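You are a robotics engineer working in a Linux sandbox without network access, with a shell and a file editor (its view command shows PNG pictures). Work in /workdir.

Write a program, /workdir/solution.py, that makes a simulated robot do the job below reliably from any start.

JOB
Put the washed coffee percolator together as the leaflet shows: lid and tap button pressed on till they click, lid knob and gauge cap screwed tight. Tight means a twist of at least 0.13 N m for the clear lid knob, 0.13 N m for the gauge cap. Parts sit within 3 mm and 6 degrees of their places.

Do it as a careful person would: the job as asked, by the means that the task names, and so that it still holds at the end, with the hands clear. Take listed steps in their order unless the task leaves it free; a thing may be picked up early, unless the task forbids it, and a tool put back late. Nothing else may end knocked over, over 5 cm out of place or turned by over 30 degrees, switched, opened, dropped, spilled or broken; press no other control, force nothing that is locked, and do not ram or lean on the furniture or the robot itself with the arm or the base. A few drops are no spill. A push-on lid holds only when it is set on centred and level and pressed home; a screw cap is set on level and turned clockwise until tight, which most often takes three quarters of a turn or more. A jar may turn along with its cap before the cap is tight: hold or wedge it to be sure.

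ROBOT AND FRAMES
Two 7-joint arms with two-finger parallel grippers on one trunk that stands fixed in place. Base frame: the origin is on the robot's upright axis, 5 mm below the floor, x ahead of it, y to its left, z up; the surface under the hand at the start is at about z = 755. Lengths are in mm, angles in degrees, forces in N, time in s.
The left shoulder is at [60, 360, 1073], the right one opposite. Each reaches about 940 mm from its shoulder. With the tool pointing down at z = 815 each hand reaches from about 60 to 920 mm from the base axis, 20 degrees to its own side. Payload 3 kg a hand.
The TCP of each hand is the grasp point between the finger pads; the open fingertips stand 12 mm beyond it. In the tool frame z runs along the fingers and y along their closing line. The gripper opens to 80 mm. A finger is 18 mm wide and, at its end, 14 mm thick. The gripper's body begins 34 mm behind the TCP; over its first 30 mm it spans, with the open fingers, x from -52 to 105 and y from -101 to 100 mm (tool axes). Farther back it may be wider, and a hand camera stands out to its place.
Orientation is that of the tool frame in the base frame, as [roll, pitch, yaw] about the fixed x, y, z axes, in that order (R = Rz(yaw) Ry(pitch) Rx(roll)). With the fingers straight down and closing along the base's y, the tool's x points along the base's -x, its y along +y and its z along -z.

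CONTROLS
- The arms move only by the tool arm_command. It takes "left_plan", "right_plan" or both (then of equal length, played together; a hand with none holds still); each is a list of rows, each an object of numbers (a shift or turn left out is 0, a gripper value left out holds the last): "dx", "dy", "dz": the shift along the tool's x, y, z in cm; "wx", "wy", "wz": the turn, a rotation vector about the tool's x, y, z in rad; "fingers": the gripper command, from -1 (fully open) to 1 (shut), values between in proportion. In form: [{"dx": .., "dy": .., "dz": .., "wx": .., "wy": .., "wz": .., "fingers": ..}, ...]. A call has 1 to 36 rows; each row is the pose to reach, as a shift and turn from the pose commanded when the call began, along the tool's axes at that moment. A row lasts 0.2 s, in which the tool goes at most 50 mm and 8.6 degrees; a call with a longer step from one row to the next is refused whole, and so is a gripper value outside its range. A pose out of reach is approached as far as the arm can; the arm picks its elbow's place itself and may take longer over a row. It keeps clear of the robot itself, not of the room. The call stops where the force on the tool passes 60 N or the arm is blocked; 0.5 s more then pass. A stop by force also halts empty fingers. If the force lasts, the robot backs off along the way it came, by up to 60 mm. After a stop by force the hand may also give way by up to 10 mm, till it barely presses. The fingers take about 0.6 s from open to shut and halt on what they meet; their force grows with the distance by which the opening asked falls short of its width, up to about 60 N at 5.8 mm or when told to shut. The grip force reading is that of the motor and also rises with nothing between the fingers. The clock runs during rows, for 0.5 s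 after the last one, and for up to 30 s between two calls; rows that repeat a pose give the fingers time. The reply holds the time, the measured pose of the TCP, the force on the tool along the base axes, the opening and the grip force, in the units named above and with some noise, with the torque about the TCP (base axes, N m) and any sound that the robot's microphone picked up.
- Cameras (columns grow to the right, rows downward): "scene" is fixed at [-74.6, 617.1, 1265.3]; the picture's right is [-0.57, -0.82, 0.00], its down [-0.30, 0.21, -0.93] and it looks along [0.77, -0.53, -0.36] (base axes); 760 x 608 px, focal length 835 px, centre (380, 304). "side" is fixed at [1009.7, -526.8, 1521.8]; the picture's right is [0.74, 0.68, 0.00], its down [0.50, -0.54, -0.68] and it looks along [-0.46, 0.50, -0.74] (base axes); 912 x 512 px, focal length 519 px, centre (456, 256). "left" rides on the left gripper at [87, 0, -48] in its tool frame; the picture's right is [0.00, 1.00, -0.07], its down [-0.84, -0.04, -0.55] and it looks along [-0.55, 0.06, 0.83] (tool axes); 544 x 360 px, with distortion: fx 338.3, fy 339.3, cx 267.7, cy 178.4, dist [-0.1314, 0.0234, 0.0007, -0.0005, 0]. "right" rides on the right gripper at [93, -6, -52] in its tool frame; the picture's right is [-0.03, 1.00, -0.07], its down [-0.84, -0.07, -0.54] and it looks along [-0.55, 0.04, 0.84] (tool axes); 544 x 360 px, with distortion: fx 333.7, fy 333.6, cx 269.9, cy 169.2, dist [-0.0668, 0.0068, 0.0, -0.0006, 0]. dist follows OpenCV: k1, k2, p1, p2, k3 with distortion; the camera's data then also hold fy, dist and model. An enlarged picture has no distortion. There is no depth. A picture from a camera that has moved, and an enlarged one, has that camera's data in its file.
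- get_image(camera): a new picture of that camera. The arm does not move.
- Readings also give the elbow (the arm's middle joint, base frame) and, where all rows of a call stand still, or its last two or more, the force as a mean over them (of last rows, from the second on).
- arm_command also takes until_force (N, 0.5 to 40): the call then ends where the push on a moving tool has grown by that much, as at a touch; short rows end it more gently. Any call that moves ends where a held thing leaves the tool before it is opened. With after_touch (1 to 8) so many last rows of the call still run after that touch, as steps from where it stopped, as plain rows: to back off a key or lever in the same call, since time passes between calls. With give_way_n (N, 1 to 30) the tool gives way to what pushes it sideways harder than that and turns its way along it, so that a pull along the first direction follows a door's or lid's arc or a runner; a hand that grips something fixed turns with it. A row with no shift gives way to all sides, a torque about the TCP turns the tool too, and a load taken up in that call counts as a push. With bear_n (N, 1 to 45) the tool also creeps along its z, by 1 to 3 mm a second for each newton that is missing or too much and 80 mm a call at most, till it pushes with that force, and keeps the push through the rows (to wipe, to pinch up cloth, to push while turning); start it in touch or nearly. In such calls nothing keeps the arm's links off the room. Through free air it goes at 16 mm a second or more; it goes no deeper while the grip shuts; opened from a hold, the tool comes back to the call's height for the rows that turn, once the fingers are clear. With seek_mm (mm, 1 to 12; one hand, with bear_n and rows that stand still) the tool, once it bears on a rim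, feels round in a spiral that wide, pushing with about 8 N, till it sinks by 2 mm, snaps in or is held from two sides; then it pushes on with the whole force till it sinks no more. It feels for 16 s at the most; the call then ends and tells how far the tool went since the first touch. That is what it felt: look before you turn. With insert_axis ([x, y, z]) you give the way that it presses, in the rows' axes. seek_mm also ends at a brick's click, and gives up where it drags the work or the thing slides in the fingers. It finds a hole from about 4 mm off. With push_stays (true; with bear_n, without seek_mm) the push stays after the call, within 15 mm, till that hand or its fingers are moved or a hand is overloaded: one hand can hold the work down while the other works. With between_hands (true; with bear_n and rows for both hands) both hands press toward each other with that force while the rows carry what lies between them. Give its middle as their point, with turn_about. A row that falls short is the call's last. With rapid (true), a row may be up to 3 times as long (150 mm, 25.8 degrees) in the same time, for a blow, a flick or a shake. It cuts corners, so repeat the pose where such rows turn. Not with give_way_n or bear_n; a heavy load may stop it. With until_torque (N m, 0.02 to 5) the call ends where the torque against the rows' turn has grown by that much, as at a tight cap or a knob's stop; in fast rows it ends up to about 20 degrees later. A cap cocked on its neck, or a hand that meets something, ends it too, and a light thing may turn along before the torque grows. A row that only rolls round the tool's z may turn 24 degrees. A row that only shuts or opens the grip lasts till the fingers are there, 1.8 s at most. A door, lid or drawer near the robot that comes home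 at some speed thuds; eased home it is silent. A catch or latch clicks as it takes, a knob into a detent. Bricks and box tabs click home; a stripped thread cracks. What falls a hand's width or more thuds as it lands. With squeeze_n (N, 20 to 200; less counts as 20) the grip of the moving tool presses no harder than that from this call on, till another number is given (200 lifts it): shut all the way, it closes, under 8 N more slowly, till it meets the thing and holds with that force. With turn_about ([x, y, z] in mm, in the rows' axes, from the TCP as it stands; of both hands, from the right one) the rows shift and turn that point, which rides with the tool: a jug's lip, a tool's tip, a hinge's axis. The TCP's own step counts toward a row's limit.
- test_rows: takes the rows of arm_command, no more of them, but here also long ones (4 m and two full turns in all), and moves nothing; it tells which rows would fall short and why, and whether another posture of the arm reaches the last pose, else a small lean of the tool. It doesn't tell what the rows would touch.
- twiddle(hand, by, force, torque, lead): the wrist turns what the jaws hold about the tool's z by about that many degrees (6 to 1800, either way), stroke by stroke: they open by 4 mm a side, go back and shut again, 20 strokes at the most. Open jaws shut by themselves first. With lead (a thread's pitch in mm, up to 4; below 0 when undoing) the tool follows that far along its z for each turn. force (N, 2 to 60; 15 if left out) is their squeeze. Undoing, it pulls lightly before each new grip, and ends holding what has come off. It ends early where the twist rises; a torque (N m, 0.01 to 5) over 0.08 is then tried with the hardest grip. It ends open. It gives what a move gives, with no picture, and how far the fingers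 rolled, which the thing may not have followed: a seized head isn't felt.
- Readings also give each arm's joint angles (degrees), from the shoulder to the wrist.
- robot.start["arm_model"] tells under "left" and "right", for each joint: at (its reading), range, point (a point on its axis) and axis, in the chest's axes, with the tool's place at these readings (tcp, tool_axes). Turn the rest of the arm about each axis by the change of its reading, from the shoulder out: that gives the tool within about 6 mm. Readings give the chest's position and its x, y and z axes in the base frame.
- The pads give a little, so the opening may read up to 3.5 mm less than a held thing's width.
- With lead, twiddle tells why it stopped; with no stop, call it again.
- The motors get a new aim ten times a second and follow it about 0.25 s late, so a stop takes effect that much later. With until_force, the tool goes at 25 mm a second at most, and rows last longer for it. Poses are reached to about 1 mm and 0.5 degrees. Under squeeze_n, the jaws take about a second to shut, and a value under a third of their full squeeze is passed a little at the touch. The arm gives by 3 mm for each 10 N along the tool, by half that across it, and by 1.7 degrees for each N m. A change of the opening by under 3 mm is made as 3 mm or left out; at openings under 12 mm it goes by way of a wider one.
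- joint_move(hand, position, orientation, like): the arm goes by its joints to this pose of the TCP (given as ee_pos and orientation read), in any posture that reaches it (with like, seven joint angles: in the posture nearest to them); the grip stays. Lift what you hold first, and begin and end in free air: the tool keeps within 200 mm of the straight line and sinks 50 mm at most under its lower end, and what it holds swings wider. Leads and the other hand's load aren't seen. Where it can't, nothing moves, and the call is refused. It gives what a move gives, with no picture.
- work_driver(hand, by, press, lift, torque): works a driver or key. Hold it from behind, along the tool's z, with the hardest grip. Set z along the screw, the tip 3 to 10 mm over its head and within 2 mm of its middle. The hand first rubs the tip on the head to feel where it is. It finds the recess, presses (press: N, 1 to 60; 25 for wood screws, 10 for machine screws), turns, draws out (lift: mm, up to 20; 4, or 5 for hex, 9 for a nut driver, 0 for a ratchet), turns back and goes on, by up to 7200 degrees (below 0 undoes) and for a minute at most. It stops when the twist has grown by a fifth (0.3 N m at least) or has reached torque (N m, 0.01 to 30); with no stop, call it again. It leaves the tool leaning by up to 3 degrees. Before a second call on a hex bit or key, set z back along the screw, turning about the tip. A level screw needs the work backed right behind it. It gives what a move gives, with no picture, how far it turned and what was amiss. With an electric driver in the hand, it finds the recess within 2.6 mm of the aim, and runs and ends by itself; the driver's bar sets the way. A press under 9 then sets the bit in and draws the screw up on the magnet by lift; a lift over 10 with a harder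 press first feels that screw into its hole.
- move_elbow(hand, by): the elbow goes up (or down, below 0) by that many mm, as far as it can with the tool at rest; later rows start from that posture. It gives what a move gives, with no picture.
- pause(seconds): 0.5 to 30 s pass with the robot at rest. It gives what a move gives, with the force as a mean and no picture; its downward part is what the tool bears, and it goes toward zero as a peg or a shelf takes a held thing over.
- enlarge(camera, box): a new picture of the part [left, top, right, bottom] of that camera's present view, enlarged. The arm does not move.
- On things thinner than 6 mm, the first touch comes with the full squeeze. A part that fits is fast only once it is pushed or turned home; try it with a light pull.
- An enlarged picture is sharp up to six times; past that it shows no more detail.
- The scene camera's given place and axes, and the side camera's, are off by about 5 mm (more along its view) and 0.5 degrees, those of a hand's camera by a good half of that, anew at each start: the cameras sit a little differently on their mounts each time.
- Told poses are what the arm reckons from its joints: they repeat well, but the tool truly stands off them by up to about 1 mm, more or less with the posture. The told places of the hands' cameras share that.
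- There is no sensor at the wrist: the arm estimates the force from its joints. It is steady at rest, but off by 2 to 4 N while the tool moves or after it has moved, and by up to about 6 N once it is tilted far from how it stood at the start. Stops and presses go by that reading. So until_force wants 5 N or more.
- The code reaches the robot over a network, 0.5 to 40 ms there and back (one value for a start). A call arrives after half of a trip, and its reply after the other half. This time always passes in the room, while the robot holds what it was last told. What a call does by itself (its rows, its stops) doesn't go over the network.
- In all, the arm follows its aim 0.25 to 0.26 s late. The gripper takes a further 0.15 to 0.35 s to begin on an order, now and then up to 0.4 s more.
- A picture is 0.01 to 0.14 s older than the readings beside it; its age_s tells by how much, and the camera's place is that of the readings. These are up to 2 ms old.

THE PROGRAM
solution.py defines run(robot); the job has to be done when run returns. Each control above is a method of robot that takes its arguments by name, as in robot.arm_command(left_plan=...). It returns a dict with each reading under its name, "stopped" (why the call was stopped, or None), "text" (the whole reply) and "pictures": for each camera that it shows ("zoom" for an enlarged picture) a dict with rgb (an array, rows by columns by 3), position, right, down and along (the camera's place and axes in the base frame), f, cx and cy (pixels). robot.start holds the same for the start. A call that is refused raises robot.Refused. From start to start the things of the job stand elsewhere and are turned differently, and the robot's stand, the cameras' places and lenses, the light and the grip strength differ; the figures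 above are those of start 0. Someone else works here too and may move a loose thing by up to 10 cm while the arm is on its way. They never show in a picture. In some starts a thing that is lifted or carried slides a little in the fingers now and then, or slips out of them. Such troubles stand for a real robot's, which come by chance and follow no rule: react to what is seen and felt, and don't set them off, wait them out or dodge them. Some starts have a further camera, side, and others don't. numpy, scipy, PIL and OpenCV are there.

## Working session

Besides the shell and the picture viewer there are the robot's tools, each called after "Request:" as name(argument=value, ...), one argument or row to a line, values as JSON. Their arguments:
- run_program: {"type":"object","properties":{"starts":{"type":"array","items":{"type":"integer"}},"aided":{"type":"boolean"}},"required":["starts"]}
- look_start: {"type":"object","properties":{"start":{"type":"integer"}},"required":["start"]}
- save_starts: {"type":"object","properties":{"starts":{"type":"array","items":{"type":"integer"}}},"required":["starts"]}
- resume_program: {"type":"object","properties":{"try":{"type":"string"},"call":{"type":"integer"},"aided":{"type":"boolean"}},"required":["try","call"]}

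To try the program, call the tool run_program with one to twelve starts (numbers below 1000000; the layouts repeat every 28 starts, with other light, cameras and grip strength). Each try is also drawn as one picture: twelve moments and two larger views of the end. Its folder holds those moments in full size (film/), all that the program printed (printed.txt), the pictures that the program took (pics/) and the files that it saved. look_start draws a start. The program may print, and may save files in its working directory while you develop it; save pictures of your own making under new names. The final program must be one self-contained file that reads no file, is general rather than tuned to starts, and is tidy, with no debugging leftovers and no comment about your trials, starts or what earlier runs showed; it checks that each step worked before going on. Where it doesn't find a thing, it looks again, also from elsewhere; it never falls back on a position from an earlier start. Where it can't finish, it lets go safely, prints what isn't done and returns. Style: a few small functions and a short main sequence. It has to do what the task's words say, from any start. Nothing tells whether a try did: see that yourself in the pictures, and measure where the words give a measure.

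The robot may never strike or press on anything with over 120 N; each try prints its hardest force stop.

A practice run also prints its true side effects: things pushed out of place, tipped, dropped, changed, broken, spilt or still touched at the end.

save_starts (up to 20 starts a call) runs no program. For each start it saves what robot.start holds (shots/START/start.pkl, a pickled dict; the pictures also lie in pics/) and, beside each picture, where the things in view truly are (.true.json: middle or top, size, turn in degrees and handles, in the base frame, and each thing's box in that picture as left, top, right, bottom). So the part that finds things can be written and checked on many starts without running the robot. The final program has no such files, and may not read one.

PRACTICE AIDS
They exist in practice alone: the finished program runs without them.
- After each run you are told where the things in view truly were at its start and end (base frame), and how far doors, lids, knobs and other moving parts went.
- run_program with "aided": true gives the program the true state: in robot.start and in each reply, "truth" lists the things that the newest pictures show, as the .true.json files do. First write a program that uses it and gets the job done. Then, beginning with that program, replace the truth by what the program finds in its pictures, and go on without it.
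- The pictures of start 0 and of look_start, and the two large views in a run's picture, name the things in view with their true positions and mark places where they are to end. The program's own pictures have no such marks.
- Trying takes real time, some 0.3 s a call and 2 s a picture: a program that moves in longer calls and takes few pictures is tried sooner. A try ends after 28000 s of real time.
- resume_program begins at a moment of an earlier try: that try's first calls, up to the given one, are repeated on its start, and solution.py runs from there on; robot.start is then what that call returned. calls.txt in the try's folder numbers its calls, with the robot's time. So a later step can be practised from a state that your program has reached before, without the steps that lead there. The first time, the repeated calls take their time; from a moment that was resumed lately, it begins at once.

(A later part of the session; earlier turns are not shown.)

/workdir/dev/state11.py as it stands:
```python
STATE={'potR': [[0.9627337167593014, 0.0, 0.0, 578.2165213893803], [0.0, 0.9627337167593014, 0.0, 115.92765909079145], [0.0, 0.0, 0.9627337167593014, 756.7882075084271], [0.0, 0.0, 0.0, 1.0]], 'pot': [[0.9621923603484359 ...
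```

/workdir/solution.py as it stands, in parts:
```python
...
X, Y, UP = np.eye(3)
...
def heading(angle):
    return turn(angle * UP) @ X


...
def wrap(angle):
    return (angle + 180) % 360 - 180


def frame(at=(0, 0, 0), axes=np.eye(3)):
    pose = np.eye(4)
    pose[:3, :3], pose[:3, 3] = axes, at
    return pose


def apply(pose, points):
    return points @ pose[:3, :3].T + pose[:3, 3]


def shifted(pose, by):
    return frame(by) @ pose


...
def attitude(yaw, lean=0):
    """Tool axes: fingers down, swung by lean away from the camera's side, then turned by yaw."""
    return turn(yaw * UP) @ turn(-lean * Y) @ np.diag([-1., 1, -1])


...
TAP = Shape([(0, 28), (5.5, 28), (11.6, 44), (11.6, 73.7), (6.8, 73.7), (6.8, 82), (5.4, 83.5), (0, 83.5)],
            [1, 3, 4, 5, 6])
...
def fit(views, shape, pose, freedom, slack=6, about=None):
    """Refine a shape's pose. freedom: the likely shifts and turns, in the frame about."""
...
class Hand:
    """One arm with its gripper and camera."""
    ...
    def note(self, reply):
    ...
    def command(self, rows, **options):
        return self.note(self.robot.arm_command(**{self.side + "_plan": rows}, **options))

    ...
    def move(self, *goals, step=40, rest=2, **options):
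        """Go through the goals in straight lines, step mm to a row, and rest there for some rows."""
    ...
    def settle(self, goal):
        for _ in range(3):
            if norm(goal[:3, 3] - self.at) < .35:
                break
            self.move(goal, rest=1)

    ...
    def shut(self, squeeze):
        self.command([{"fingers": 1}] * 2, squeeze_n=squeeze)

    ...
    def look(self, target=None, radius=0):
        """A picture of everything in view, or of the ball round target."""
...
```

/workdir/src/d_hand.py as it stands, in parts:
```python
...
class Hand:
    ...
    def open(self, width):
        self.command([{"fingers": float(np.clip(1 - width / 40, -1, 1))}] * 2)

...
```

View /workdir/start0/pics/000_scene.png

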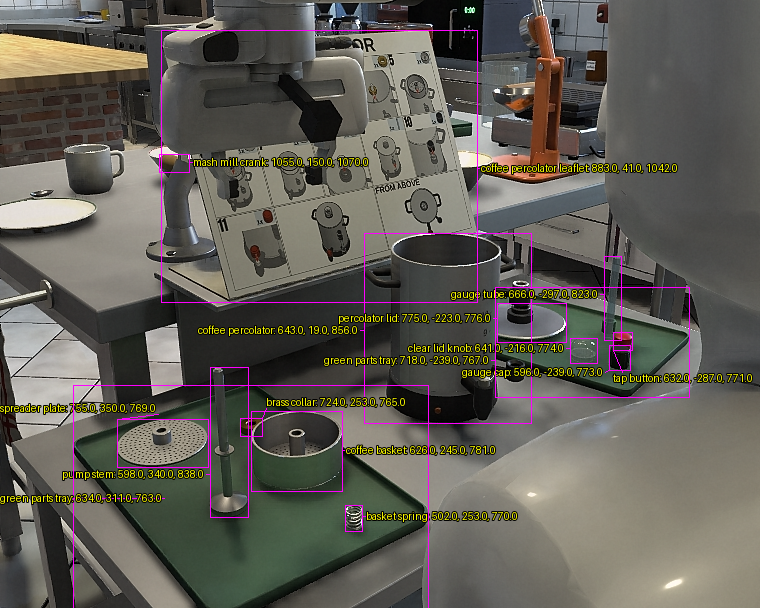

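View /workdir/runs/010_start11/film.png

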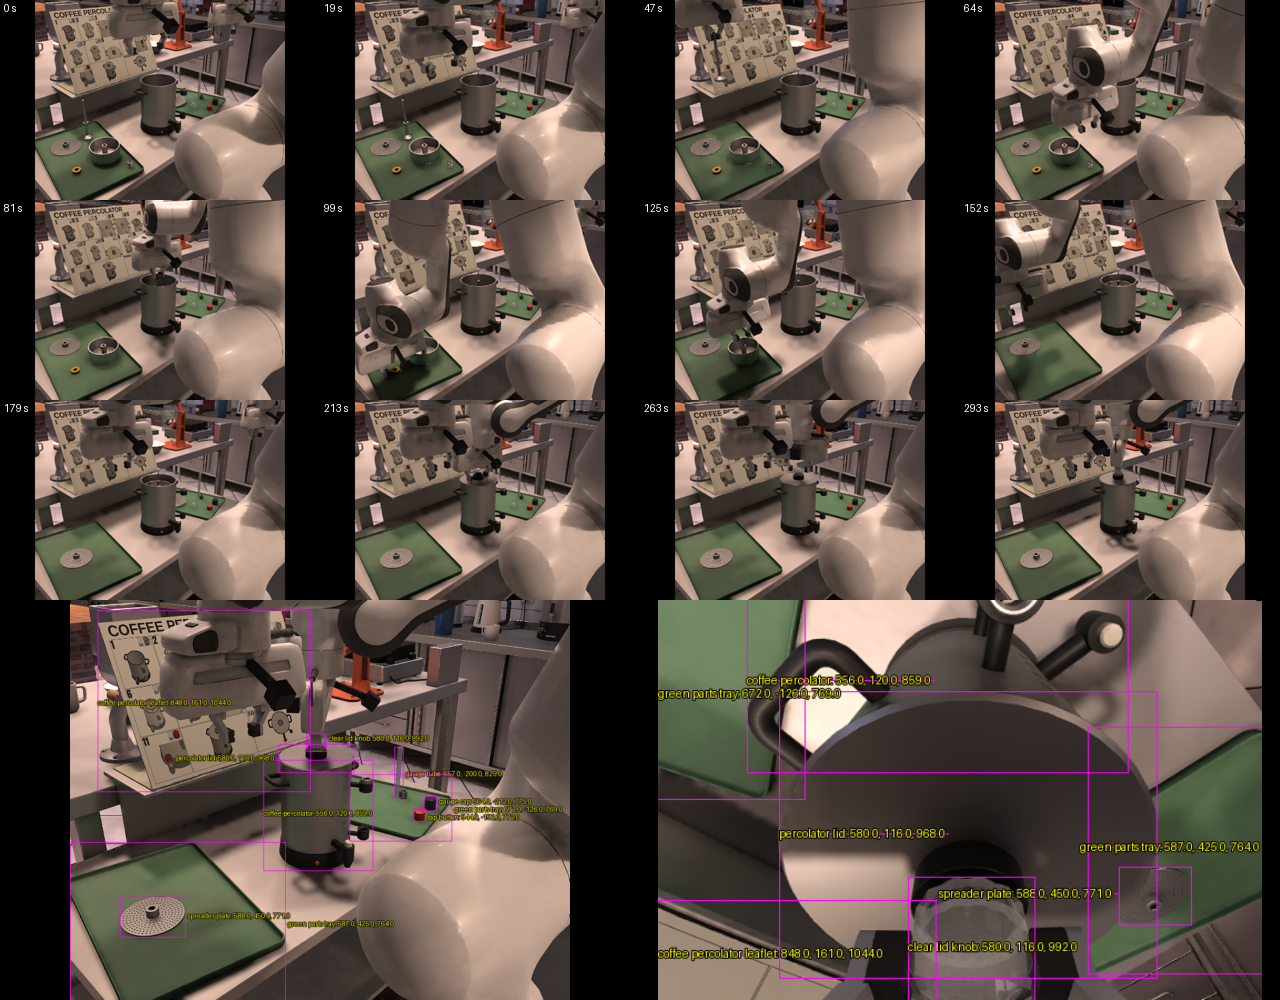

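```bash
cd /workdir; cut -c1-330 runs/009_start11/printed.txt | sed -n '30,140p'; python3 - <<'E'
import pickle
s=pickle.load(open('shots/11/start.pkl','rb'))
print(s.keys()); print(s['arm_model']); print(s['text'])
E
```

```text
#100 lifted t 132.0 [ 543.2  372.8 1024.3] yaw 0.2 F [ 0.   0.5 -1.8] T [-0.2, -0.12, 0.08] w 15.3 28.0 ['stops so far: 1, the hardest at 60 N']
   inhand [ 0.21  0.3  40.51] [ 0.89  0.36 40.29] [-0.01  0.01 -0.96] [0.64]
#106 above t 138.4 [579.1 116.6 994.4] yaw 0.4 F [ 0.6  0.1 -1.7] T [-0.12, -0.04, -0.01] w 15.3 28.0 ['stops so far: 1, the hardest at 60 N']
#107 down t 142.4 [579.2 115.6 935.7] yaw 0.1 F [-0.2 -0.2  1.1] T [-0.13, -0.02, 0.09] w 15.3 28.1 ['stops so far: 1, the hardest at 60 N', 'stopped in row 17 (left hand): the force on the tool changed']
   base z [  0.51  -0.43 144.12]
   true coffee basket [578.0, 116.0, 916.0] -67.0 0 [895.0, 936.0];   true stem [578.0, 116.0, 877.0] 105.0 0 [800.0, 955.0];
spreader plate [672.11 453.66 761.13] [0.77 0.06] [672.0, 453.0, 771.0] [762.0, 779.0]
#121 gripped t 159.9 [671.2 454.2 777.8] yaw 0.1 F [ 0.7 -0.5 -0.8] T [0.01, 0.01, 0.0] w 0.0 28.7 ['stops so far: 1, the hardest at 60 N']
#123 lifted t 163.3 [ 670.4  453.4 1017.6] yaw 0.1 F [0.1 0.5 0.3] T [-0.18, -0.1, 0.05] w 0.0 29.3 ['stops so far: 1, the hardest at 60 N']
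   inhand [-0.94 -0.51 16.67] [-0.2  -0.12 17.18] [-0.   -0.   -0.96] [0.12]
#129 above t 170.1 [577.5 116.7 971.8] yaw -0.3 F [-0.7  1.3 -0.2] T [-0.1, -0.04, 0.09] w 0.0 28.1 ['stops so far: 1, the hardest at 60 N']
#130 down t 171.3 [577.6 117.2 967.1] yaw -0.3 F [0.3 0.  0.2] T [0.04, -0.01, 0.09] w 0.0 28.6 ['stops so far: 1, the hardest at 60 N', 'stopped in row 4 (left hand): the force on the tool changed ']
   base z [  0.12   0.47 201.52]
   true spreader plate [588.0, 450.0, 771.0] 24.0 0 [762.0, 779.0];   true stem [578.0, 116.0, 877.0] 105.0 0 [800.0, 955.0];
percolator lid [710.32 -74.5  761.82] [0.58 0.51] [710.0, -74.0, 777.0] [762.0, 793.0]
#143 gripped t 188.6 [710.5 -74.3 785.6] yaw -0.2 F [ 0.6 -0.1  2. ] T [0.12, 0.06, -0.11] w 38.5 37.1 ['stops so far: 1, the hardest at 60 N']
#145 lifted t 191.8 [ 709.2  -74.6 1027.3] yaw -0.1 F [ 0.1  0.2 -2. ] T [0.14, 0.13, 0.07] w 38.5 37.2 ['stops so far: 1, the hardest at 60 N']
   inhand [ 0.06 -0.28 23.78] [ 0.52 -0.26 23.76] [-0.02  0.01 -0.96] [0.43]
#151 above t 198.0 [578.1 115.6 986.4] yaw 0.2 F [ 1.4 -0.6 -0.6] T [0.04, 0.18, 0.1] w 38.5 37.2 ['stops so far: 1, the hardest at 60 N']
#152 down t 200.3 [578.9 116.7 975.4] yaw 0.2 F [ 0.2 -1.5  3.8] T [0.04, 0.45, 0.01] w 38.5 36.8 ['stops so far: 1, the hardest at 60 N']
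   base z [  0.57   0.6  202.37]
#153 press t 201.7 [579.  116.8 975.4] yaw 0.2 F [-0.7 -2.5  7.3] T [0.03, 0.48, 0.03] w 38.5 36.6 ['stops so far: 1, the hardest at 60 N']
#154 press t 203.0 [579.  116.8 975.4] yaw 0.2 F [-1.5 -3.4 10.7] T [0.01, 0.47, 0.02] w 38.5 37.2 ['stops so far: 1, the hardest at 60 N']
#155 press t 204.3 [579.1 116.8 975.3] yaw 0.2 F [-2.2 -4.2 14.1] T [-0.04, 0.46, 0.01] w 38.2 37.1 ['stops so far: 1, the hardest at 60 N']
#156 press t 205.4 [579.3 116.9 975.2] yaw 0.1 F [-2.8 -4.9 17.3] T [-0.06, 0.44, -0.02] w 38.2 37.1 ['stops so far: 1, the hardest at 60 N']
#157 press t 206.5 [579.4 117.1 975. ] yaw 0.1 F [-2.2 -6.1 20.4] T [-0.16, 0.47, 0.07] w 38.2 36.9 ['stops so far: 1, the hardest at 60 N']
#158 press t 207.8 [579.2 117.2 975.2] yaw 0.1 F [-2.7 -6.6 24.5] T [-0.18, 0.46, 0.0] w 38.2 36.5 ['stops so far: 1, the hardest at 60 N']
#159 press t 209.1 [579.1 117.2 975.1] yaw 0.1 F [-1.6 -5.7 25.7] T [-0.16, 0.48, 0.02] w 38.2 37.1 ['stops so far: 1, the hardest at 60 N']
#160 press t 210.2 [579.2 116.8 974. ] yaw 0.1 F [-3.7 -5.3 27.9] T [-0.36, 0.37, -0.08] w 38.2 36.0 ['heard: snap', 'stops so far: 1, the hardest at 60 N']
   true percolator lid [578.0, 117.0, 966.0] 102.0 0 [950.0, 982.0];   true percolator [554.0, 116.0, 857.0] -89.0 0 [757.0, 958.0];
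clear lid knob [ 603.78 -111.6   762.74] [0.48 0.42] [604.0, -112.0, 776.0] [762.0, 790.0]
#173 gripped t 226.5 [ 603.2 -111.3  777.4] yaw -19.8 F [ 1.1 -1.   1.2] T [0.09, 0.34, -0.11] w 34.3 27.8 ['stops so far: 1, the hardest at 60 N']
#175 lifted t 229.9 [ 601.8 -111.5 1047.6] yaw -19.8 F [ 1.5 -0.3  0. ] T [0.03, 0.43, -0.07] w 34.3 27.3 ['stops so far: 1, the hardest at 60 N']
   inhand [-0.7   0.02 14.66] [ 1.66  0.13 14.63] [-0.05 -0.01 -0.96] [0.28]
#181 above t 235.9 [ 577.7  115.6 1007.6] yaw -0.2 F [1.2 1.1 0.6] T [-0.03, 0.25, -0.03] w 34.3 26.9 ['stops so far: 1, the hardest at 60 N']
#182 down t 237.7 [ 577.8  115.9 1001. ] yaw -0.2 F [ 1.2 -1.   1.9] T [0.16, 0.28, -0.03] w 34.3 27.3 ['stops so far: 1, the hardest at 60 N', 'stopped in row 6 (right hand): the force on the tool changed']
   base z [  0.21   0.02 238.43]
   true knob [579.0, 116.0, 995.0] -168.0 0 [981.0, 1009.0];
#184 twiddle t 252.0 [ 578.5  115.4 1000.3] yaw -30.2 F [2.6 0.5 1. ] T [0.09, 0.43, 0.0] w 52.5 0.1 ['stops so far: 1, the hardest at 60 N', 'fingers rolled: 90.0', 'strokes: 2']
   true knob [579.0, 115.0, 994.0] 102.0 0 [980.0, 1008.0];   true percolator lid [579.0, 115.0, 966.0] 101.0 0 [950.0, 982.0];   true percolator [554.0, 115.0, 857.0] -90.0 0 [757.0, 958.0];
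#185 twiddle t 266.9 [578.2 115.5 999.3] yaw -60.3 F [1.5 0.5 0. ] T [0.01, 0.3, -0.2] w 53.6 0.0 ['stops so far: 1, the hardest at 60 N', 'fingers rolled: 90.0', 'strokes: 2']
   true knob [579.0, 115.0, 994.0] 12.0 0 [980.0, 1008.0];   true percolator lid [579.0, 115.0, 966.0] 101.0 0 [950.0, 982.0];   true percolator [554.0, 115.0, 857.0] -90.0 0 [757.0, 958.0];
#186 twiddle t 289.9 [578.3 114.9 998.4] yaw -30.4 F [ 1.8  0.4 -0.3] T [-0.02, 0.24, -0.09] w 52.8 0.0 ['stops so far: 1, the hardest at 60 N', 'fingers rolled: 90.0', 'strokes: 2']
   true knob [579.0, 115.0, 993.0] -78.0 0 [979.0, 1007.0];   true percolator lid [579.0, 115.0, 966.0] 101.0 0 [950.0, 982.0];   true percolator [554.0, 115.0, 857.0] -90.0 0 [757.0, 958.0];
#187 twiddle t 304.6 [578.4 114.9 997.7] yaw -60.6 F [1.1 0.  0.3] T [0.0, 0.18, -0.05] w 53.6 0.1 ['stops so far: 1, the hardest at 60 N', 'fingers rolled: 90.0', 'strokes: 2']
   true knob [579.0, 115.0, 992.0] -168.0 0 [978.0, 1006.0];   true percolator lid [579.0, 115.0, 966.0] 101.0 0 [950.0, 982.0];   true percolator [554.0, 115.0, 857.0] -90.0 0 [757.0, 958.0];
#188 twiddle t 328.1 [578.8 114.8 996.9] yaw -30.5 F [1.7 1.6 1.3] T [-0.05, 0.12, -0.14] w 52.5 0.1 ['stops so far: 1, the hardest at 60 N', 'fingers rolled: 90.0', 'strokes: 2']
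   true knob [579.0, 115.0, 992.0] 102.0 0 [978.0, 1006.0];   true percolator lid [579.0, 115.0, 966.0] 101.0 0 [950.0, 982.0];   true percolator [554.0, 115.0, 857.0] -90.0 0 [757.0, 958.0];
#189 twiddle t 343.1 [579.1 114.2 996.2] yaw -60.5 F [1.1 0.2 0.8] T [0.01, 0.28, -0.22] w 53.6 0.0 ['stops so far: 1, the hardest at 60 N', 'fingers rolled: 90.0', 'strokes: 2']
   true knob [579.0, 115.0, 991.0] 12.0 0 [977.0, 1005.0];   true percolator lid [579.0, 115.0, 966.0] 101.0 0 [950.0, 982.0];   true percolator [554.0, 115.0, 857.0] -90.0 0 [757.0, 958.0];
dict_keys(['stopped', 'text', 't', 'left_ee_pos', 'left_orientation', 'left_force', 'left_mean force', 'left_ft_torque', 'left_gripper_width', 'left_grasp_force', 'left_joint angles', 'left_elbow', 'right_ee_pos', 'right_orientation', 'right_force', 'right_mean force', 'right_ft_torque', 'right_gripper_width', 'right_grasp_force
gauge tube [ 656.79 -200.47  762.27] [0.59 0.58] [657.0, -200.0, 825.0] [762.0, 889.0]
#202 gripped t 359.9 [ 657.  -199.8  883.7] yaw 0.0 F [ 0.2 -0.4  0.8] T [0.16, 0.11, -0.11] w 10.4 20.4 ['stops so far: 1, the hardest at 60 N']
#204 lifted t 363.1 [ 656.  -199.5 1107.1] yaw 0.0 F [ 0.8  0.  -0.6] T [0.09, 0.22, -0.15] w 10.4 19.8 ['stops so far: 1, the hardest at 60 N']
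site [510.54  51.03 756.79] [509.37  51.21 756.92] [0.36 0.66]
   inhand [  0.21  -0.89 121.43] [ -0.72  -0.61 122.28] [ 0.   -0.   -0.96] [0.75]
#213 above t 373.6 [ 509.1   52.1 1056.6] yaw 44.1 F [ 0.6 -0.4  0.9] T [-0.08, 0.18, -0.11] w 10.4 20.0 ['stops so far: 1, the hardest at 60 N']
#215 down t 379.4 [509.1  51.8 941.3] yaw 43.5 F [ 2.  -1.1  1.6] T [0.15, 0.24, -0.06] w 10.4 19.7 ['stops so far: 1, the hardest at 60 N', 'stopped in row 26 (right hand): the force on the tool change']
   base z [ 0.2  -0.21 65.38]
   true tube [509.0, 51.0, 883.0] -174.0 0 [819.0, 946.0];
#217  t 381.8 [508.7  52.3 976.4] yaw 43.5 F [ 0.5 -0.1  0.5] T [0.09, 0.0, -0.16] w 23.4 0.0 ['stops so far: 1, the hardest at 60 N']
   true tube [509.0, 51.0, 878.0] -174.0 0 [815.0, 942.0];
#220 push t 385.9 [508.7  51.8 954.2] yaw 43.5 F [0.4 1.  2.1] T [0.02, 0.2, 0.05] w 0.0 0.2 ['stops so far: 1, the hardest at 60 N', 'stopped in row 10 (right hand): the force on the tool change']
   true tube [509.0, 51.0, 878.0] -174.0 0 [815.0, 942.0];
gauge cap [ 563.92 -212.45  762.26] [0.67 0.64] [564.0, -212.0, 775.0] [762.0, 788.0]
#231 gripped t 399.8 [ 563.7 -212.2  784.4] yaw 0.0 F [ 0.3 -0.2  0.3] T [-0.04, 0.15, -0.16] w 25.0 28.9 ['stops so far: 1, the hardest at 60 N']
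#233 lifted t 403.2 [ 563.4 -211.2 1047.6] yaw 0.0 F [0.9 0.2 0.5] T [0.0, 0.27, -0.03] w 25.0 29.0 ['stops so far: 1, the hardest at 60 N']
   inhand [-0.11 -0.36 22.14] [-0.56 -0.11 22.4 ] [-0.    0.   -0.96] [0.45]
#239 above t 410.4 [509.1  51.1 972.1] yaw 68.7 F [ 2.2 -0.1  1.8] T [0.12, 0.36, -0.05] w 25.0 28.2 ['stops so far: 1, the hardest at 60 N']
#240 down t 412.8 [509.   50.8 950.3] yaw 68.7 F [ 0.8 -0.1 -0.1] T [0.13, 0.15, 0.2] w 24.7 28.6 ['stops so far: 1, the hardest at 60 N', 'stopped in row 9 (right hand): the force on the tool changed']
   base z [  0.14  -0.47 177.87]
   true cap [509.0, 51.0, 940.0] -5.0 0 [927.0, 953.0];
#242 twiddle t 418.5 [508.5  51.  950. ] yaw 18.9 F [ 1.7 -0.5  0.1] T [0.06, 0.18, 0.0] w 39.0 0.0 ['stops so far: 1, the hardest at 60 N', 'fingers rolled: 50.0', 'strokes: 1']
   true cap [509.0, 51.0, 940.0] -55.0 0 [927.0, 953.0];   true percolator [554.0, 114.0, 857.0] -90.0 0 [757.0, 958.0];
#243 twiddle t 425.1 [509.2  51.6 950.1] yaw -31.1 F [0.9 0.  0. ] T [0.11, 0.15, -0.07] w 39.0 0.1 ['stops so far: 1, the hardest at 60 N', 'fingers rolled: 50.0', 'strokes: 1']
   true cap [512.0, 58.0, 940.0] -108.0 0 [927.0, 953.0];   true percolator [583.0, 89.0, 857.0] -121.0 0 [757.0, 958.0];
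#244 twiddle t 446.8 [509.1  51.5 950.4] yaw -30.8 F [ 1.  -0.5  0.4] T [0.19, 0.15, -0.09] w 39.5 0.1 ['stops so far: 1, the hardest at 60 N', 'fingers rolled: 50.0', 'strokes: 2']
   true cap [513.0, 49.0, 940.0] -156.0 0 [927.0, 953.0];   true percolator [589.0, 64.0, 857.0] -134.0 0 [757.0, 958.0];
#245 twiddle t 466.9 [509.1  52.9 950.6] yaw -62.3 F [-1.   1.2  1.3] T [0.17, 0.05, -0.12] w 39.5 0.0 ['stops so far: 1, the hardest at 60 N', 'fingers rolled: 19.0', 'strokes: 2', 'stopped: the twist at the wrist rose to the torque asked for']
   true cap [514.0, 53.0, 940.0] 171.0 0 [926.0, 953.0];   true percolator [591.0, 48.0, 857.0] -149.0 0 [757.0, 958.0];
#246 twiddle t 480.7 [509.5  52.8 950.2] yaw -51.4 F [ 0.2 -1.   1.6] T [0.07, 0.32, -0.11] w 40.3 0.1 ['stops so far: 1, the hardest at 60 N', 'fingers rolled: 50.0', 'strokes: 1']
   true cap [512.0, 50.0, 939.0] 120.0 0 [926.0, 952.0];   true percolator [590.0, 47.0, 857.0] -147.0 0 [757.0, 958.0];
#247 twiddle t 494.6 [509.4  53.  950.2] yaw -46.5 F [ 0.9 -1.2  0.1] T [0.17, 0.25, -0.23] w 39.5 0.1 ['stops so far: 1, the hardest at 60 N', 'fingers rolled: 50.0', 'strokes: 1']
   true cap [512.0, 51.0, 939.0] 68.0 0 [926.0, 952.0];   true percolator [589.0, 48.0, 857.0] -147.0 0 [757.0, 958.0];
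#248 twiddle t 508.4 [509.7  53.2 949.8] yaw -41.6 F [ 1.7 -0.4 -0.4] T [0.15, 0.41, 0.01] w 39.5 0.2 ['stops so far: 1, the hardest at 60 N', 'fingers rolled: 50.0', 'strokes: 1']
   true cap [511.0, 52.0, 939.0] 17.0 0 [926.0, 952.0];   true percolator [589.0, 48.0, 857.0] -148.0 0 [757.0, 958.0];
#249 twiddle t 521.9 [509.9  53.1 949.7] yaw -46.7 F [ 1.3 -0.5  0.3] T [0.09, 0.22, 0.09] w 40.0 0.0 ['stops so far: 1, the hardest at 60 N', 'fingers rolled: 50.0', 'strokes: 1']
   true cap [511.0, 52.0, 938.0] -33.0 0 [925.0, 952.0];   true percolator [589.0, 48.0, 857.0] -148.0 0 [757.0, 958.0];
#250 twiddle t 535.4 [509.4  52.4 949.4] yaw -41.6 F [ 0.2 -0.9  1.2] T [0.21, 0.14, -0.14] w 39.0 0.1 ['stops so far: 1, the hardest at 60 N', 'fingers rolled: 50.0', 'strokes: 1']
   true cap [510.0, 52.0, 938.0] -85.0 0 [925.0, 951.0];   true percolator [587.0, 48.0, 857.0] -148.0 0 [757.0, 958.0];
tap button [ 548.66 -178.03  762.22] [0.81 0.66] [549.0, -178.0, 772.0] [762.0, 783.0]
#263 gripped t 550.2 [ 548.3 -178.1  779.4] yaw 0.0 F [1.  1.2 1. ] T [0.05, 0.4, -0.03] w 23.4 37.1 ['stops so far: 1, the hardest at 60 N']
#265 lifted t 553.4 [ 548.3 -178.5 1047.5] yaw 0.0 F [ 1.1  0.5 -0.1] T [-0.07, 0.2, -0.16] w 23.4 36.8 ['stops so far: 1, the hardest at 60 N']
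site [469.44 114.03 756.79] [469.59 114.21 756.47] [0.09 0.08]
   inhand [ 5.57  0.09 16.26] [ 5.14 -0.43 16.45] [-0.32 -0.   -0.91] [0.47]
#272 above t 561.6 [469.5 114.2 860.4] yaw 1.1 F [0.9 1.4 0.1] T [0.11, 0.2, -0.13] w 23.4 37.2 ['stops so far: 1, the hardest at 60 N']
#273 down t 564.5 [469.  113.6 841.2] yaw 1.3 F [ 1.3  1.3 -0.6] T [0.05, 0.29, -0.16] w 23.4 37.3 ['stops so far: 1, the hardest at 60 N']
   base z [-0.27 -0.61 70.16]
   true button [469.0, 114.0, 834.0] -95.0 0 [823.0, 845.0];
#275 press t 565.6 [469.1 113.4 839.9] yaw 1.3 F [ 1.   1.2 -0.9] T [0.07, 0.21, -0.19] w 23.4 37.3 ['stops so far: 1, the hardest at 60 N']
   true button [469.0, 114.0, 833.0] -95.0 0 [822.0, 843.0];   true percolator [587.0, 48.0, 857.0] -148.0 0 [757.0, 958.0];
#276 press t 566.7 [469.1 113.5 838.4] yaw 1.3 F [1.  1.2 0.3] T [0.14, 0.18, -0.1] w 23.4 36.8 ['stops so far: 1, the hardest at 60 N']
   true button [469.0, 113.0, 831.0] -95.0 0 [820.0, 842.0];   true percolator [587.0, 48.0, 857.0] -148.0 0 [757.0, 958.0];
#277 press t 567.8 [469.1 113.6 836.3] yaw 1.3 F [ 0.8 -0.3  0.5] T [0.16, 0.29, 0.03] w 23.4 37.2 ['stops so far: 1, the hardest at 60 N']
   true button [469.0, 113.0, 829.0] -95.0 0 [818.0, 840.0];   true percolator [587.0, 48.0, 857.0] -148.0 0 [757.0, 958.0];
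#278 press t 568.9 [469.1 113.6 835.1] yaw 1.3 F [0.8 0.5 0.3] T [0.2, 0.28, -0.02] w 23.4 37.1 ['stops so far: 1, the hardest at 60 N']
   true button [469.0, 113.0, 828.0] -95.0 0 [817.0, 839.0];   true percolator [587.0, 48.0, 857.0] -148.0 0 [757.0, 958.0];
#279 press t 570.0 [469.  113.3 833.7] yaw 1.3 F [0.8 0.8 0.4] T [0.01, 0.44, -0.13] w 23.4 36.6 ['stops so far: 1, the hardest at 60 N']
   true button [469.0, 113.0, 827.0] -95.0 0 [816.0, 837.0];   true percolator [587.0, 48.0, 857.0] -148.0 0 [757.0, 958.0];
#280 press t 571.1 [469.2 113.6 832.3] yaw 1.3 F [0.8 0.4 0.5] T [-0.04, 0.36, -0.04] w 23.4 37.5 ['stops so far: 1, the hardest at 60 N']
   true button [469.0, 113.0, 825.0] -96.0 0 [814.0, 836.0];   true percolator [587.0, 48.0, 857.0] -148.0 0 [757.0, 958.0];
dict_keys(['stopped', 'text', 't', 'left_ee_pos', 'left_orientation', 'left_force', 'left_ft_torque', 'left_gripper_width', 'left_grasp_force', 'left_joint angles', 'left_elbow', 'right_ee_pos', 'right_orientation', 'right_force', 'right_ft_torque', 'right_gripper_width', 'right_grasp_force', 'right_joint angles', 'right_elbow', 'chest position', 'chest axes', 'pictures', 'arm_model'])
{'left': {'at': [5.4, -30.16, 6.99, 139.79, 3.65, 70.26, 10.13], 'range': [[-164.0, 164.0], [-99.0, 99.0], [-164.0, 164.0], [6.0, 174.0], [-164.0, 164.0], [-33.0, 179.0], [-209.0, 119.0]], 'point': [[60.0, 360.0, 0.0], [60.0, 360.0, 0.0], [-98.1, 375.0, 273.2], [-28.5, 358.3, 314.4], [353.6, 284.1, 261.9], [353.6, 284.1, 261.9], [440.1, 268.6, 154.9]], 'axis': [[0.0, 0.0, -1.0], [0.0942, 0.9956, 0.0], [0.5002, -0.0473, -0.8646], [0.1983, 0.9782, 0.0612], [-0.9262, 0.1666, 0.3383], [0.1775, 0.9841, 0.0012], [0.0004, -0.0013, 1.0]], 'slides': [False, False, False, False, False, False, False], 'tcp': [440.1, 268.8, 54.9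], 'tool_axes': [[-1.0, 0.0017, 0.0004], [0.0017, 1.0, 0.0013], [-0.0004, 0.0013, -1.0]]}, 'right': {'at': [13.23, -9.17, 5.61, 125.05, 0.99, 64.1, 18.31], 'range': [[-164.0, 164.0], [-99.0, 99.0], [-164.0, 164.0], [6.0, 174.0], [-164.0, 164.0], [-33.0, 179.0], [-209.0, 119.0]], 'point': [[60.0, -360.0, 0.0], [60.0, -360.0, 0.0], [11.0, -371.5, 312.0], [88.0, -345.1, 325.0], [449.7, -223.8, 231.4], [449.7, -223.8, 231.4], [533.2, -196.1, 124.3]], 'axis': [[0.0, 0.0, 1.0], [-0.2289, 0.9735, 0.0], [-0.1551, -0.0365, 0.9872], [-0.3217, 0.9467, -0.0156], [0.8537, 0.2829, -0.4372], [-0.3146, 0.9492, 0.0], [-0.0004, -0.0001, -1.0]], 'slides': [False, False, False, False, False, False, False], 'tcp': [533.1, -196.1, 24.3], 'tool_axes': [[-1.0, -0.0004, 0.0004], [-0.0004, 1.0, -0.0001], [-0.0004, -0.0001, -1.0]]}}
t: 0.0
left_ee_pos: [440.1, 268.8, 1127.9]
left_orientation: [179.9, 0.0, 179.9]
left_force: [0.0, 0.0, 0.0]
left_ft_torque: [0.0, 0.0, 0.0]
left_gripper_width: 80.1
left_grasp_force: 0.0
left_joint angles: [5.4, -30.2, 7.0, 139.8, 3.7, 70.3, 10.1]
left_elbow: [-29.0, 358.0, 1387.1]
right_ee_pos: [533.2, -196.1, 1097.3]
right_orientation: [180.0, 0.0, -180.0]
right_force: [0.0, 0.0, 0.0]
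right_ft_torque: [0.0, 0.0, 0.0]
right_gripper_width: 80.1
right_grasp_force: 0.0
right_joint angles: [13.2, -9.2, 5.6, 125.1, 1.0, 64.1, 18.3]
right_elbow: [87.9, -345.0, 1398.1]
chest position: [0.1, -0.3, 1073.1]
chest axes: [[1.0, 0.0, 0.0], [0.0, 1.0, 0.0], [0.0, 0.0, 1.0]]
```

```bash
cd /workdir; cat > dev/dbg.py <<'E'

# ---------------- dev instrumentation
import pickle, time
np.set_printoptions(precision=2, suppress=True, linewidth=200)
TRUTH={}
class Spy:
    def __init__(s,robot):
        s.robot=robot; s.start=robot.start; s.Refused=robot.Refused; s.n=0; s.see(robot.start)
    def see(s,r):
        for t in r.get('truth') or []: TRUTH[t['name']]=t
    def __getattr__(s,name):
        def call(**k):
            r=getattr(s.robot,name)(**k); s.n+=1; s.see(r); return r
        return call
def say(h,tag=''):
    r=h.reply; extra=[l for l in r['text'].split('\n') if not l.startswith(('left_','right_','chest','t:','stops so')) and 'joints allow' not in l]
    print('#%d'%h.robot.n,tag,'t',r['t'],h.at,'yaw %.1f'%wrap(r[h.side+'_orientation'][2]-180),'F',h.force,'T',r[h.side+'_ft_torque'],'w',h.width,r[h.side+'_grasp_force'],[e[:70] if e.startswith('stopped in') else e for e in extra] or '')
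def get(n): return [v for k,v in TRUTH.items() if k.endswith(n)][0]
def tru(*names):
    for n in names:
        t=get(n); print('   true',n[-8:],*[v for k,v in t.items() if k not in('name','box','size')],end=';')
    print()
E
cat > dev/e6.py <<'E'
def roll(h,by,dz=0,rate=22,**k):
    n=int(abs(by)/rate)+1
    return h.command([dict(wz=float(np.radians(by)*i/n),dz=dz/10*i/n) for i in range(1,n+1)],**k)
def run(robot):
    robot=Spy(robot); r=robot.pause(seconds=.5); robot.start=dict(r,pictures={s:robot.get_image(camera=s)['pictures'][s] for s in('left','right')})
    L,h=Hand(robot,'left'),Hand(robot,'right'); pot=np.array(STATE['potR']); L.mount=np.array(STATE['L']); h.mount=np.array(STATE['R'])
    say(h); h.shut(40); N=('knob','percolator lid','percolator')
    roll(h,80,.6,until_torque=.3); say(h,'roll'); tru(*N)
    for i in range(9):
        h.open(46); roll(h,-160); h.shut(40)
        for k in range(2):
            roll(h,80,.7,until_torque=.3); say(h,'roll'); tru(*N)
            if abs(get('percolator')['yaw']+90)>15: break
        else: continue
        break
    h.open(46); roll(h,-80); h.shut(40)
    for k in range(3): h.note(robot.pause(seconds=.5)); say(h,'rest')
    h.command([{}]*3,bear_n=20); say(h,'bear')
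    for k in range(3): h.note(robot.pause(seconds=.5)); say(h,'rest')
    for k in range(3): roll(h,10,rate=5,bear_n=20); say(h,'drag'); tru(*N)
    for k in range(3): h.note(robot.pause(seconds=.5)); say(h,'rest')
    h.open(46); h.move(shifted(h.pose,UP*50))
E
cat src/[a-d]_*.py dev/dbg.py dev/state11.py dev/e6.py > solution.py
```

```text
(no output)
```

Request:
resume_program(
  try="009_start11",
  call=182,
  aided=true,
)

```text
start 11: the program ran to its end; ended at 304 s after 48 calls; force stops 0; side effects: none; picture: runs/011_start11/film.png
truly, at the start (base frame, mm): coffee percolator middle [553.0, 116.0, 857.0], turned -89.0 degrees; pump stem middle [672.0, 370.0, 840.0], turned 105.0 degrees; basket spring middle [445.0, 337.0, 772.0], turned -139.0 degrees; brass collar middle [525.0, 476.0, 767.0], turned 44.0 degrees; coffee basket middle [542.0, 370.0, 783.0], turned -61.0 degrees; spreader plate middle [669.0, 452.0, 771.0], turned 25.0 degrees; gauge tube middle [657.0, -200.0, 825.0], turned 142.0 degrees; percolator lid middle [710.0, -74.0, 777.0], turned 100.0 degrees; clear lid knob middle [604.0, -112.0, 776.0], turned 175.0 degrees; gauge cap middle [564.0, -212.0, 775.0], turned -80.0 degrees; tap button middle [544.0, -152.0, 772.0], turned -99.0 degrees; green parts tray middle [672.0, -126.0, 769.0], turned -69.0 degrees; green parts tray middle [585.0, 423.0, 764.0], turned -93.0 degrees; coffee percolator leaflet middle [848.0, 161.0, 1044.0], turned -84.0 degrees
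truly, at the end (base frame, mm): coffee percolator middle [586.0, 141.0, 857.0], turned 163.0 degrees; coffee basket middle [579.0, 118.0, 916.0], turned -174.0 degrees; spreader plate middle [588.0, 450.0, 771.0], turned 24.0 degrees; gauge tube middle [657.0, -200.0, 825.0], turned 142.0 degrees; percolator lid middle [578.0, 118.0, 966.0], turned -7.0 degrees; clear lid knob middle [578.0, 118.0, 989.0], turned 4.0 degrees; gauge cap middle [564.0, -212.0, 775.0], turned -80.0 degrees; tap button middle [544.0, -152.0, 772.0], turned -99.0 degrees; coffee percolator leaflet middle [848.0, 161.0, 1044.0], turned -84.0 degrees; green parts tray middle [587.0, 425.0, 764.0], turned -94.0 degrees; green parts tray middle [672.0, -126.0, 769.0], turned -69.0 degrees
 116.0, 966.0] 98.0 0 [950.0, 982.0];   true rcolator [554.0, 117.0, 857.0] -92.0 0 [757.0, 958.0];
#29 roll t 280.8 [577.  116.5 993.7] yaw 0.1 F [-0.6  0.5 -0.1] T [0.47, 0.06, -0.04] w 34.6 37.3 
   true knob [577.0, 117.0, 989.0] 112.0 0 [975.0, 1003.0];   true ator lid [577.0, 116.0, 966.0] 91.0 0 [950.0, 982.0];   true rcolator [553.0, 120.0, 857.0] -99.0 0 [757.0, 958.0];
#30 roll t 282.1 [577.7 116.2 993.5] yaw -80.1 F [0.1 0.4 0.4] T [0.21, -0.06, -0.07] w 34.6 37.5 
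   true knob [578.0, 116.0, 989.0] 32.0 0 [975.0, 1003.0];   true ator lid [578.0, 116.0, 966.0] 21.0 0 [950.0, 982.0];   true rcolator [573.0, 140.0, 857.0] -169.0 0 [757.0, 958.0];
#34 rest t 288.3 [577.9 115.5 993.5] yaw -0.1 F [ 0.8 -2.3  0.6] T [0.12, 0.28, 0.0] w 34.3 37.2 
#35 rest t 289.3 [577.9 115.5 993.5] yaw -0.1 F [ 0.8 -2.4  0.7] T [0.12, 0.28, 0.01] w 34.3 36.7 
#36 rest t 290.4 [577.9 115.5 993.5] yaw -0.1 F [ 0.9 -2.4  0.7] T [0.12, 0.29, 0.01] w 34.3 36.8 
#37 bear t 291.5 [577.9 115.6 993.4] yaw 0.0 F [-3.1 -5.8 18.6] T [0.0, 0.45, 0.02] w 34.3 37.1 
#38 rest t 292.5 [577.9 115.6 993.4] yaw 0.0 F [-3.2 -5.9 18.6] T [0.03, 0.42, 0.03] w 34.3 36.9 
#39 rest t 293.5 [577.9 115.6 993.4] yaw 0.0 F [-3.4 -5.9 18.5] T [0.05, 0.38, 0.02] w 34.3 37.1 
#40 rest t 294.5 [577.9 115.6 993.4] yaw -0.1 F [-3.  -5.7 18.2] T [0.03, 0.37, -0.01] w 34.3 36.4 
#41 drag t 295.6 [578.4 117.3 993.4] yaw -9.3 F [-0.2 -0.8 21. ] T [-0.02, 0.28, 0.27] w 34.3 36.6 
   true knob [578.0, 117.0, 989.0] 23.0 0 [975.0, 1003.0];   true ator lid [578.0, 117.0, 966.0] 13.0 0 [950.0, 982.0];   true rcolator [577.0, 142.0, 857.0] -178.0 0 [757.0, 958.0];
#42 drag t 296.7 [578.5 117.3 993.3] yaw -19.7 F [ 0.5 -0.6 21.5] T [-0.06, 0.18, 0.12] w 34.3 37.3 
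   true knob [578.0, 117.0, 989.0] 13.0 0 [975.0, 1003.0];   true ator lid [578.0, 117.0, 966.0] 3.0 0 [950.0, 982.0];   true rcolator [581.0, 142.0, 857.0] 172.0 0 [757.0, 958.0];
#43 drag t 297.8 [578.7 117.3 993.2] yaw -29.4 F [ 2.3 -0.1 19.9] T [-0.09, 0.6, 0.14] w 34.3 37.0 
   true knob [578.0, 118.0, 989.0] 4.0 0 [975.0, 1003.0];   true ator lid [578.0, 118.0, 966.0] -7.0 0 [950.0, 982.0];   true rcolator [585.0, 141.0, 857.0] 163.0 0 [757.0, 958.0];
#44 rest t 298.8 [578.7 117.3 993.2] yaw -29.6 F [ 1.7 -0.1 19.9] T [-0.1, 0.58, 0.05] w 34.3 36.7 
#45 rest t 299.8 [578.6 117.3 993.2] yaw -29.7 F [ 1.7 -0.2 20. ] T [-0.09, 0.59, 0.04] w 34.3 36.7 
#46 rest t 300.8 [578.6 117.3 993.2] yaw -29.7 F [ 1.6 -0.2 20. ] T [-0.09, 0.59, 0.0] w 34.3 36.5
```

```bash
cd /workdir; head -26 runs/011_start11/printed.txt | cut -c1-230
```

```text
#3  t 238.7 [ 577.8  115.8 1000.8] yaw -0.2 F [ 1.  -1.   1.7] T [0.15, 0.29, -0.02] w 34.3 27.4 
#5 roll t 241.9 [ 577.6  115.5 1000.4] yaw -80.0 F [ 2.  -1.3  1.4] T [0.14, 0.32, -0.02] w 34.1 36.8 
   true knob [578.0, 115.0, 995.0] 112.0 0 [980.0, 1009.0];   true ator lid [578.0, 115.0, 966.0] 100.0 0 [950.0, 982.0];   true rcolator [554.0, 115.0, 857.0] -90.0 0 [757.0, 958.0];
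#9 roll t 248.8 [577.8 115.3 999.7] yaw -0.4 F [ 1.3 -1.8  0.5] T [0.38, 0.22, -0.09] w 34.3 36.4 
   true knob [577.0, 115.0, 994.0] 32.0 0 [980.0, 1008.0];   true ator lid [577.0, 115.0, 966.0] 100.0 0 [950.0, 983.0];   true rcolator [553.0, 115.0, 857.0] -91.0 0 [757.0, 958.0];
#10 roll t 250.1 [577.9 115.4 999.3] yaw -80.1 F [ 0.6 -0.7  1.1] T [0.06, 0.2, 0.0] w 34.3 37.2 
   true knob [578.0, 116.0, 994.0] -48.0 0 [979.0, 1008.0];   true ator lid [578.0, 116.0, 967.0] 99.0 0 [950.0, 983.0];   true rcolator [553.0, 117.0, 858.0] -92.0 0 [757.0, 959.0];
#14 roll t 256.6 [577.3 115.9 998.5] yaw -0.1 F [1.4 0.7 0.9] T [0.01, 0.31, 0.01] w 34.3 36.6 
   true knob [578.0, 116.0, 993.0] -128.0 0 [979.0, 1007.0];   true ator lid [578.0, 116.0, 966.0] 99.0 0 [950.0, 982.0];   true rcolator [553.0, 117.0, 857.0] -92.0 0 [757.0, 958.0];
#15 roll t 257.9 [577.7 115.6 997.7] yaw -80.0 F [1.4 0.  0.4] T [0.08, 0.14, -0.18] w 34.3 37.1 
   true knob [578.0, 115.0, 992.0] 152.0 0 [978.0, 1006.0];   true ator lid [578.0, 115.0, 966.0] 98.0 0 [950.0, 982.0];   true rcolator [553.0, 116.0, 857.0] -92.0 0 [757.0, 958.0];
#19 roll t 264.5 [578.1 115.3 997.2] yaw -0.4 F [ 4.2 -1.8  0.5] T [0.07, 0.29, 0.1] w 34.3 36.5 
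   true knob [578.0, 115.0, 991.0] 72.0 0 [977.0, 1005.0];   true ator lid [578.0, 115.0, 966.0] 98.0 0 [950.0, 982.0];   true rcolator [553.0, 116.0, 857.0] -92.0 0 [757.0, 958.0];
#20 roll t 266.1 [577.5 115.1 996.3] yaw -80.2 F [ 1.2 -0.5  1.3] T [0.03, 0.18, -0.07] w 34.3 36.7 
   true knob [578.0, 116.0, 991.0] -8.0 0 [977.0, 1005.0];   true ator lid [578.0, 116.0, 966.0] 98.0 0 [950.0, 982.0];   true rcolator [553.0, 117.0, 857.0] -92.0 0 [757.0, 958.0];
#24 roll t 272.2 [577.  115.7 995.3] yaw 0.1 F [ 2.  -0.5  1.4] T [0.13, 0.12, -0.05] w 34.6 37.0 
   true knob [578.0, 116.0, 990.0] -88.0 0 [976.0, 1004.0];   true ator lid [578.0, 116.0, 966.0] 98.0 0 [950.0, 982.0];   true rcolator [554.0, 117.0, 857.0] -92.0 0 [757.0, 958.0];
#25 roll t 273.6 [577.5 116.2 994.6] yaw -80.1 F [-0.1 -0.6  0.3] T [0.28, 0.04, 0.06] w 34.6 37.2 
   true knob [578.0, 116.0, 990.0] -168.0 0 [976.0, 1004.0];   true ator lid [578.0, 116.0, 966.0] 98.0 0 [950.0, 982.0];   true rcolator [554.0, 117.0, 857.0] -92.0 0 [757.0, 958.0];
#29 roll t 280.8 [577.  116.5 993.7] yaw 0.1 F [-0.6  0.5 -0.1] T [0.47, 0.06, -0.04] w 34.6 37.3 
   true knob [577.0, 117.0, 989.0] 112.0 0 [975.0, 1003.0];   true ator lid [577.0, 116.0, 966.0] 91.0 0 [950.0, 982.0];   true rcolator [553.0, 120.0, 857.0] -99.0 0 [757.0, 958.0];
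#30 roll t 282.1 [577.7 116.2 993.5] yaw -80.1 F [0.1 0.4 0.4] T [0.21, -0.06, -0.07] w 34.6 37.5 
   true knob [578.0, 116.0, 989.0] 32.0 0 [975.0, 1003.0];   true ator lid [578.0, 116.0, 966.0] 21.0 0 [950.0, 982.0];   true rcolator [573.0, 140.0, 857.0] -169.0 0 [757.0, 958.0];
#34 rest t 288.3 [577.9 115.5 993.5] yaw -0.1 F [ 0.8 -2.3  0.6] T [0.12, 0.28, 0.0] w 34.3 37.2 
#35 rest t 289.3 [577.9 115.5 993.5] yaw -0.1 F [ 0.8 -2.4  0.7] T [0.12, 0.28, 0.01] w 34.3 36.7 
#36 rest t 290.4 [577.9 115.5 993.5] yaw -0.1 F [ 0.9 -2.4  0.7] T [0.12, 0.29, 0.01] w 34.3 36.8 
```

```bash
cd /workdir; cat > dev/e7.py <<'E'
def roll(h,by,dz=0,rate=22,**k):
    n=int(abs(by)/rate)+1
    return h.command([dict(wz=float(np.radians(by)*i/n),dz=dz/10*i/n) for i in range(1,n+1)],**k)
def rel():
    print('    rel',wrap(get('knob')['yaw']-get('percolator lid')['yaw']),'lid',wrap(get('percolator lid')['yaw']-get('percolator')['yaw']),'pot',get('percolator')['yaw'],get('percolator lid')['centre'],get('knob')['foot_top_z'])
def run(robot):
    robot=Spy(robot); r=robot.pause(seconds=.5); robot.start=dict(r,pictures={s:robot.get_image(camera=s)['pictures'][s] for s in('left','right')})
    L,h=Hand(robot,'left'),Hand(robot,'right'); pot=np.array(STATE['potR']); L.mount=np.array(STATE['L']); h.mount=np.array(STATE['R'])
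    say(h); rel(); h.open(46); roll(h,-160)
    face=get('percolator')['yaw']-90; p=pot@frame(113*heading(face)); ty=wrap(face+180)-15
    g=lambda: frame(apply(p,UP*66),attitude(ty,35))
    L.open(45); L.move(shifted(g(),UP*150+Y*150-X*50),g()@frame(-70*UP)); say(L,'pre'); V=[L.look(apply(p,UP*65),35)]
    L.move(g()@frame(-35*UP)); V.append(L.look(apply(p,UP*65),35))
    p2,f=fit(V,TAP,p,[3,3,1,0,0,0],12); print('tap',p[:3,3],p2[:3,3],f); p=p2
    L.move(g(),step=12); L.settle(g()); L.shut(40); say(L,'hold'); rel()
    h.shut(40)
    for by,rate,tq in[(60,22,.3),(60,8,.3),(20,4,.3)]:
        roll(h,by,by/130,rate=rate,until_torque=tq); say(h,'roll %s'%tq); rel()
    h.open(46); roll(h,-40); L.open(45); L.move(g()@frame(-70*UP)); h.shut(40)
    for bear,tq in[(0,.15),(0,.2),(0,.25),(20,.3),(20,.45),(20,.6)]:
        if bear: h.command([{}]*3,bear_n=bear)
        roll(h,6,rate=2,until_torque=tq,**(dict(bear_n=bear) if bear else {})); say(h,'drag %s %s'%(bear,tq)); rel()
        if bear: h.command([{}]*3,bear_n=1)
        h.open(46); h.shut(40); say(h,'regrip')
    h.open(46); face=get('percolator')['yaw']-90; p=pot@frame(113*heading(face)); ty=wrap(face+180)-15
    L.move(g()@frame(-70*UP)); V=[L.look(apply(p,UP*65),35)]
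    L.move(g()@frame(-35*UP)); V.append(L.look(apply(p,UP*65),35))
    p,f=fit(V,TAP,p,[3,3,1,0,0,0],20); print(f); L.move(g(),step=12); L.settle(g()); L.shut(60); h.shut(200)
    for tq in(.5,.8,1.2,2):
        roll(h,15,rate=3,until_torque=tq); say(h,'roll %s'%tq); rel(); h.open(46); h.shut(200)
    h.open(46); h.move(shifted(h.pose,UP*50)); L.open(45); L.move(g()@frame(-70*UP))
E
cat src/[a-d]_*.py dev/dbg.py dev/state11.py dev/e7.py > solution.py; sed -n 203,212p runs/011_start11/calls.txt
```

```text
203 267.4 s arm_command
204 269.5 s arm_command
205 270.8 s arm_command
206 272.2 s arm_command
207 273.6 s arm_command
208 275.0 s arm_command
209 277.1 s arm_command
210 279.1 s arm_command
211 280.8 s arm_command
212 282.1 s arm_command
```

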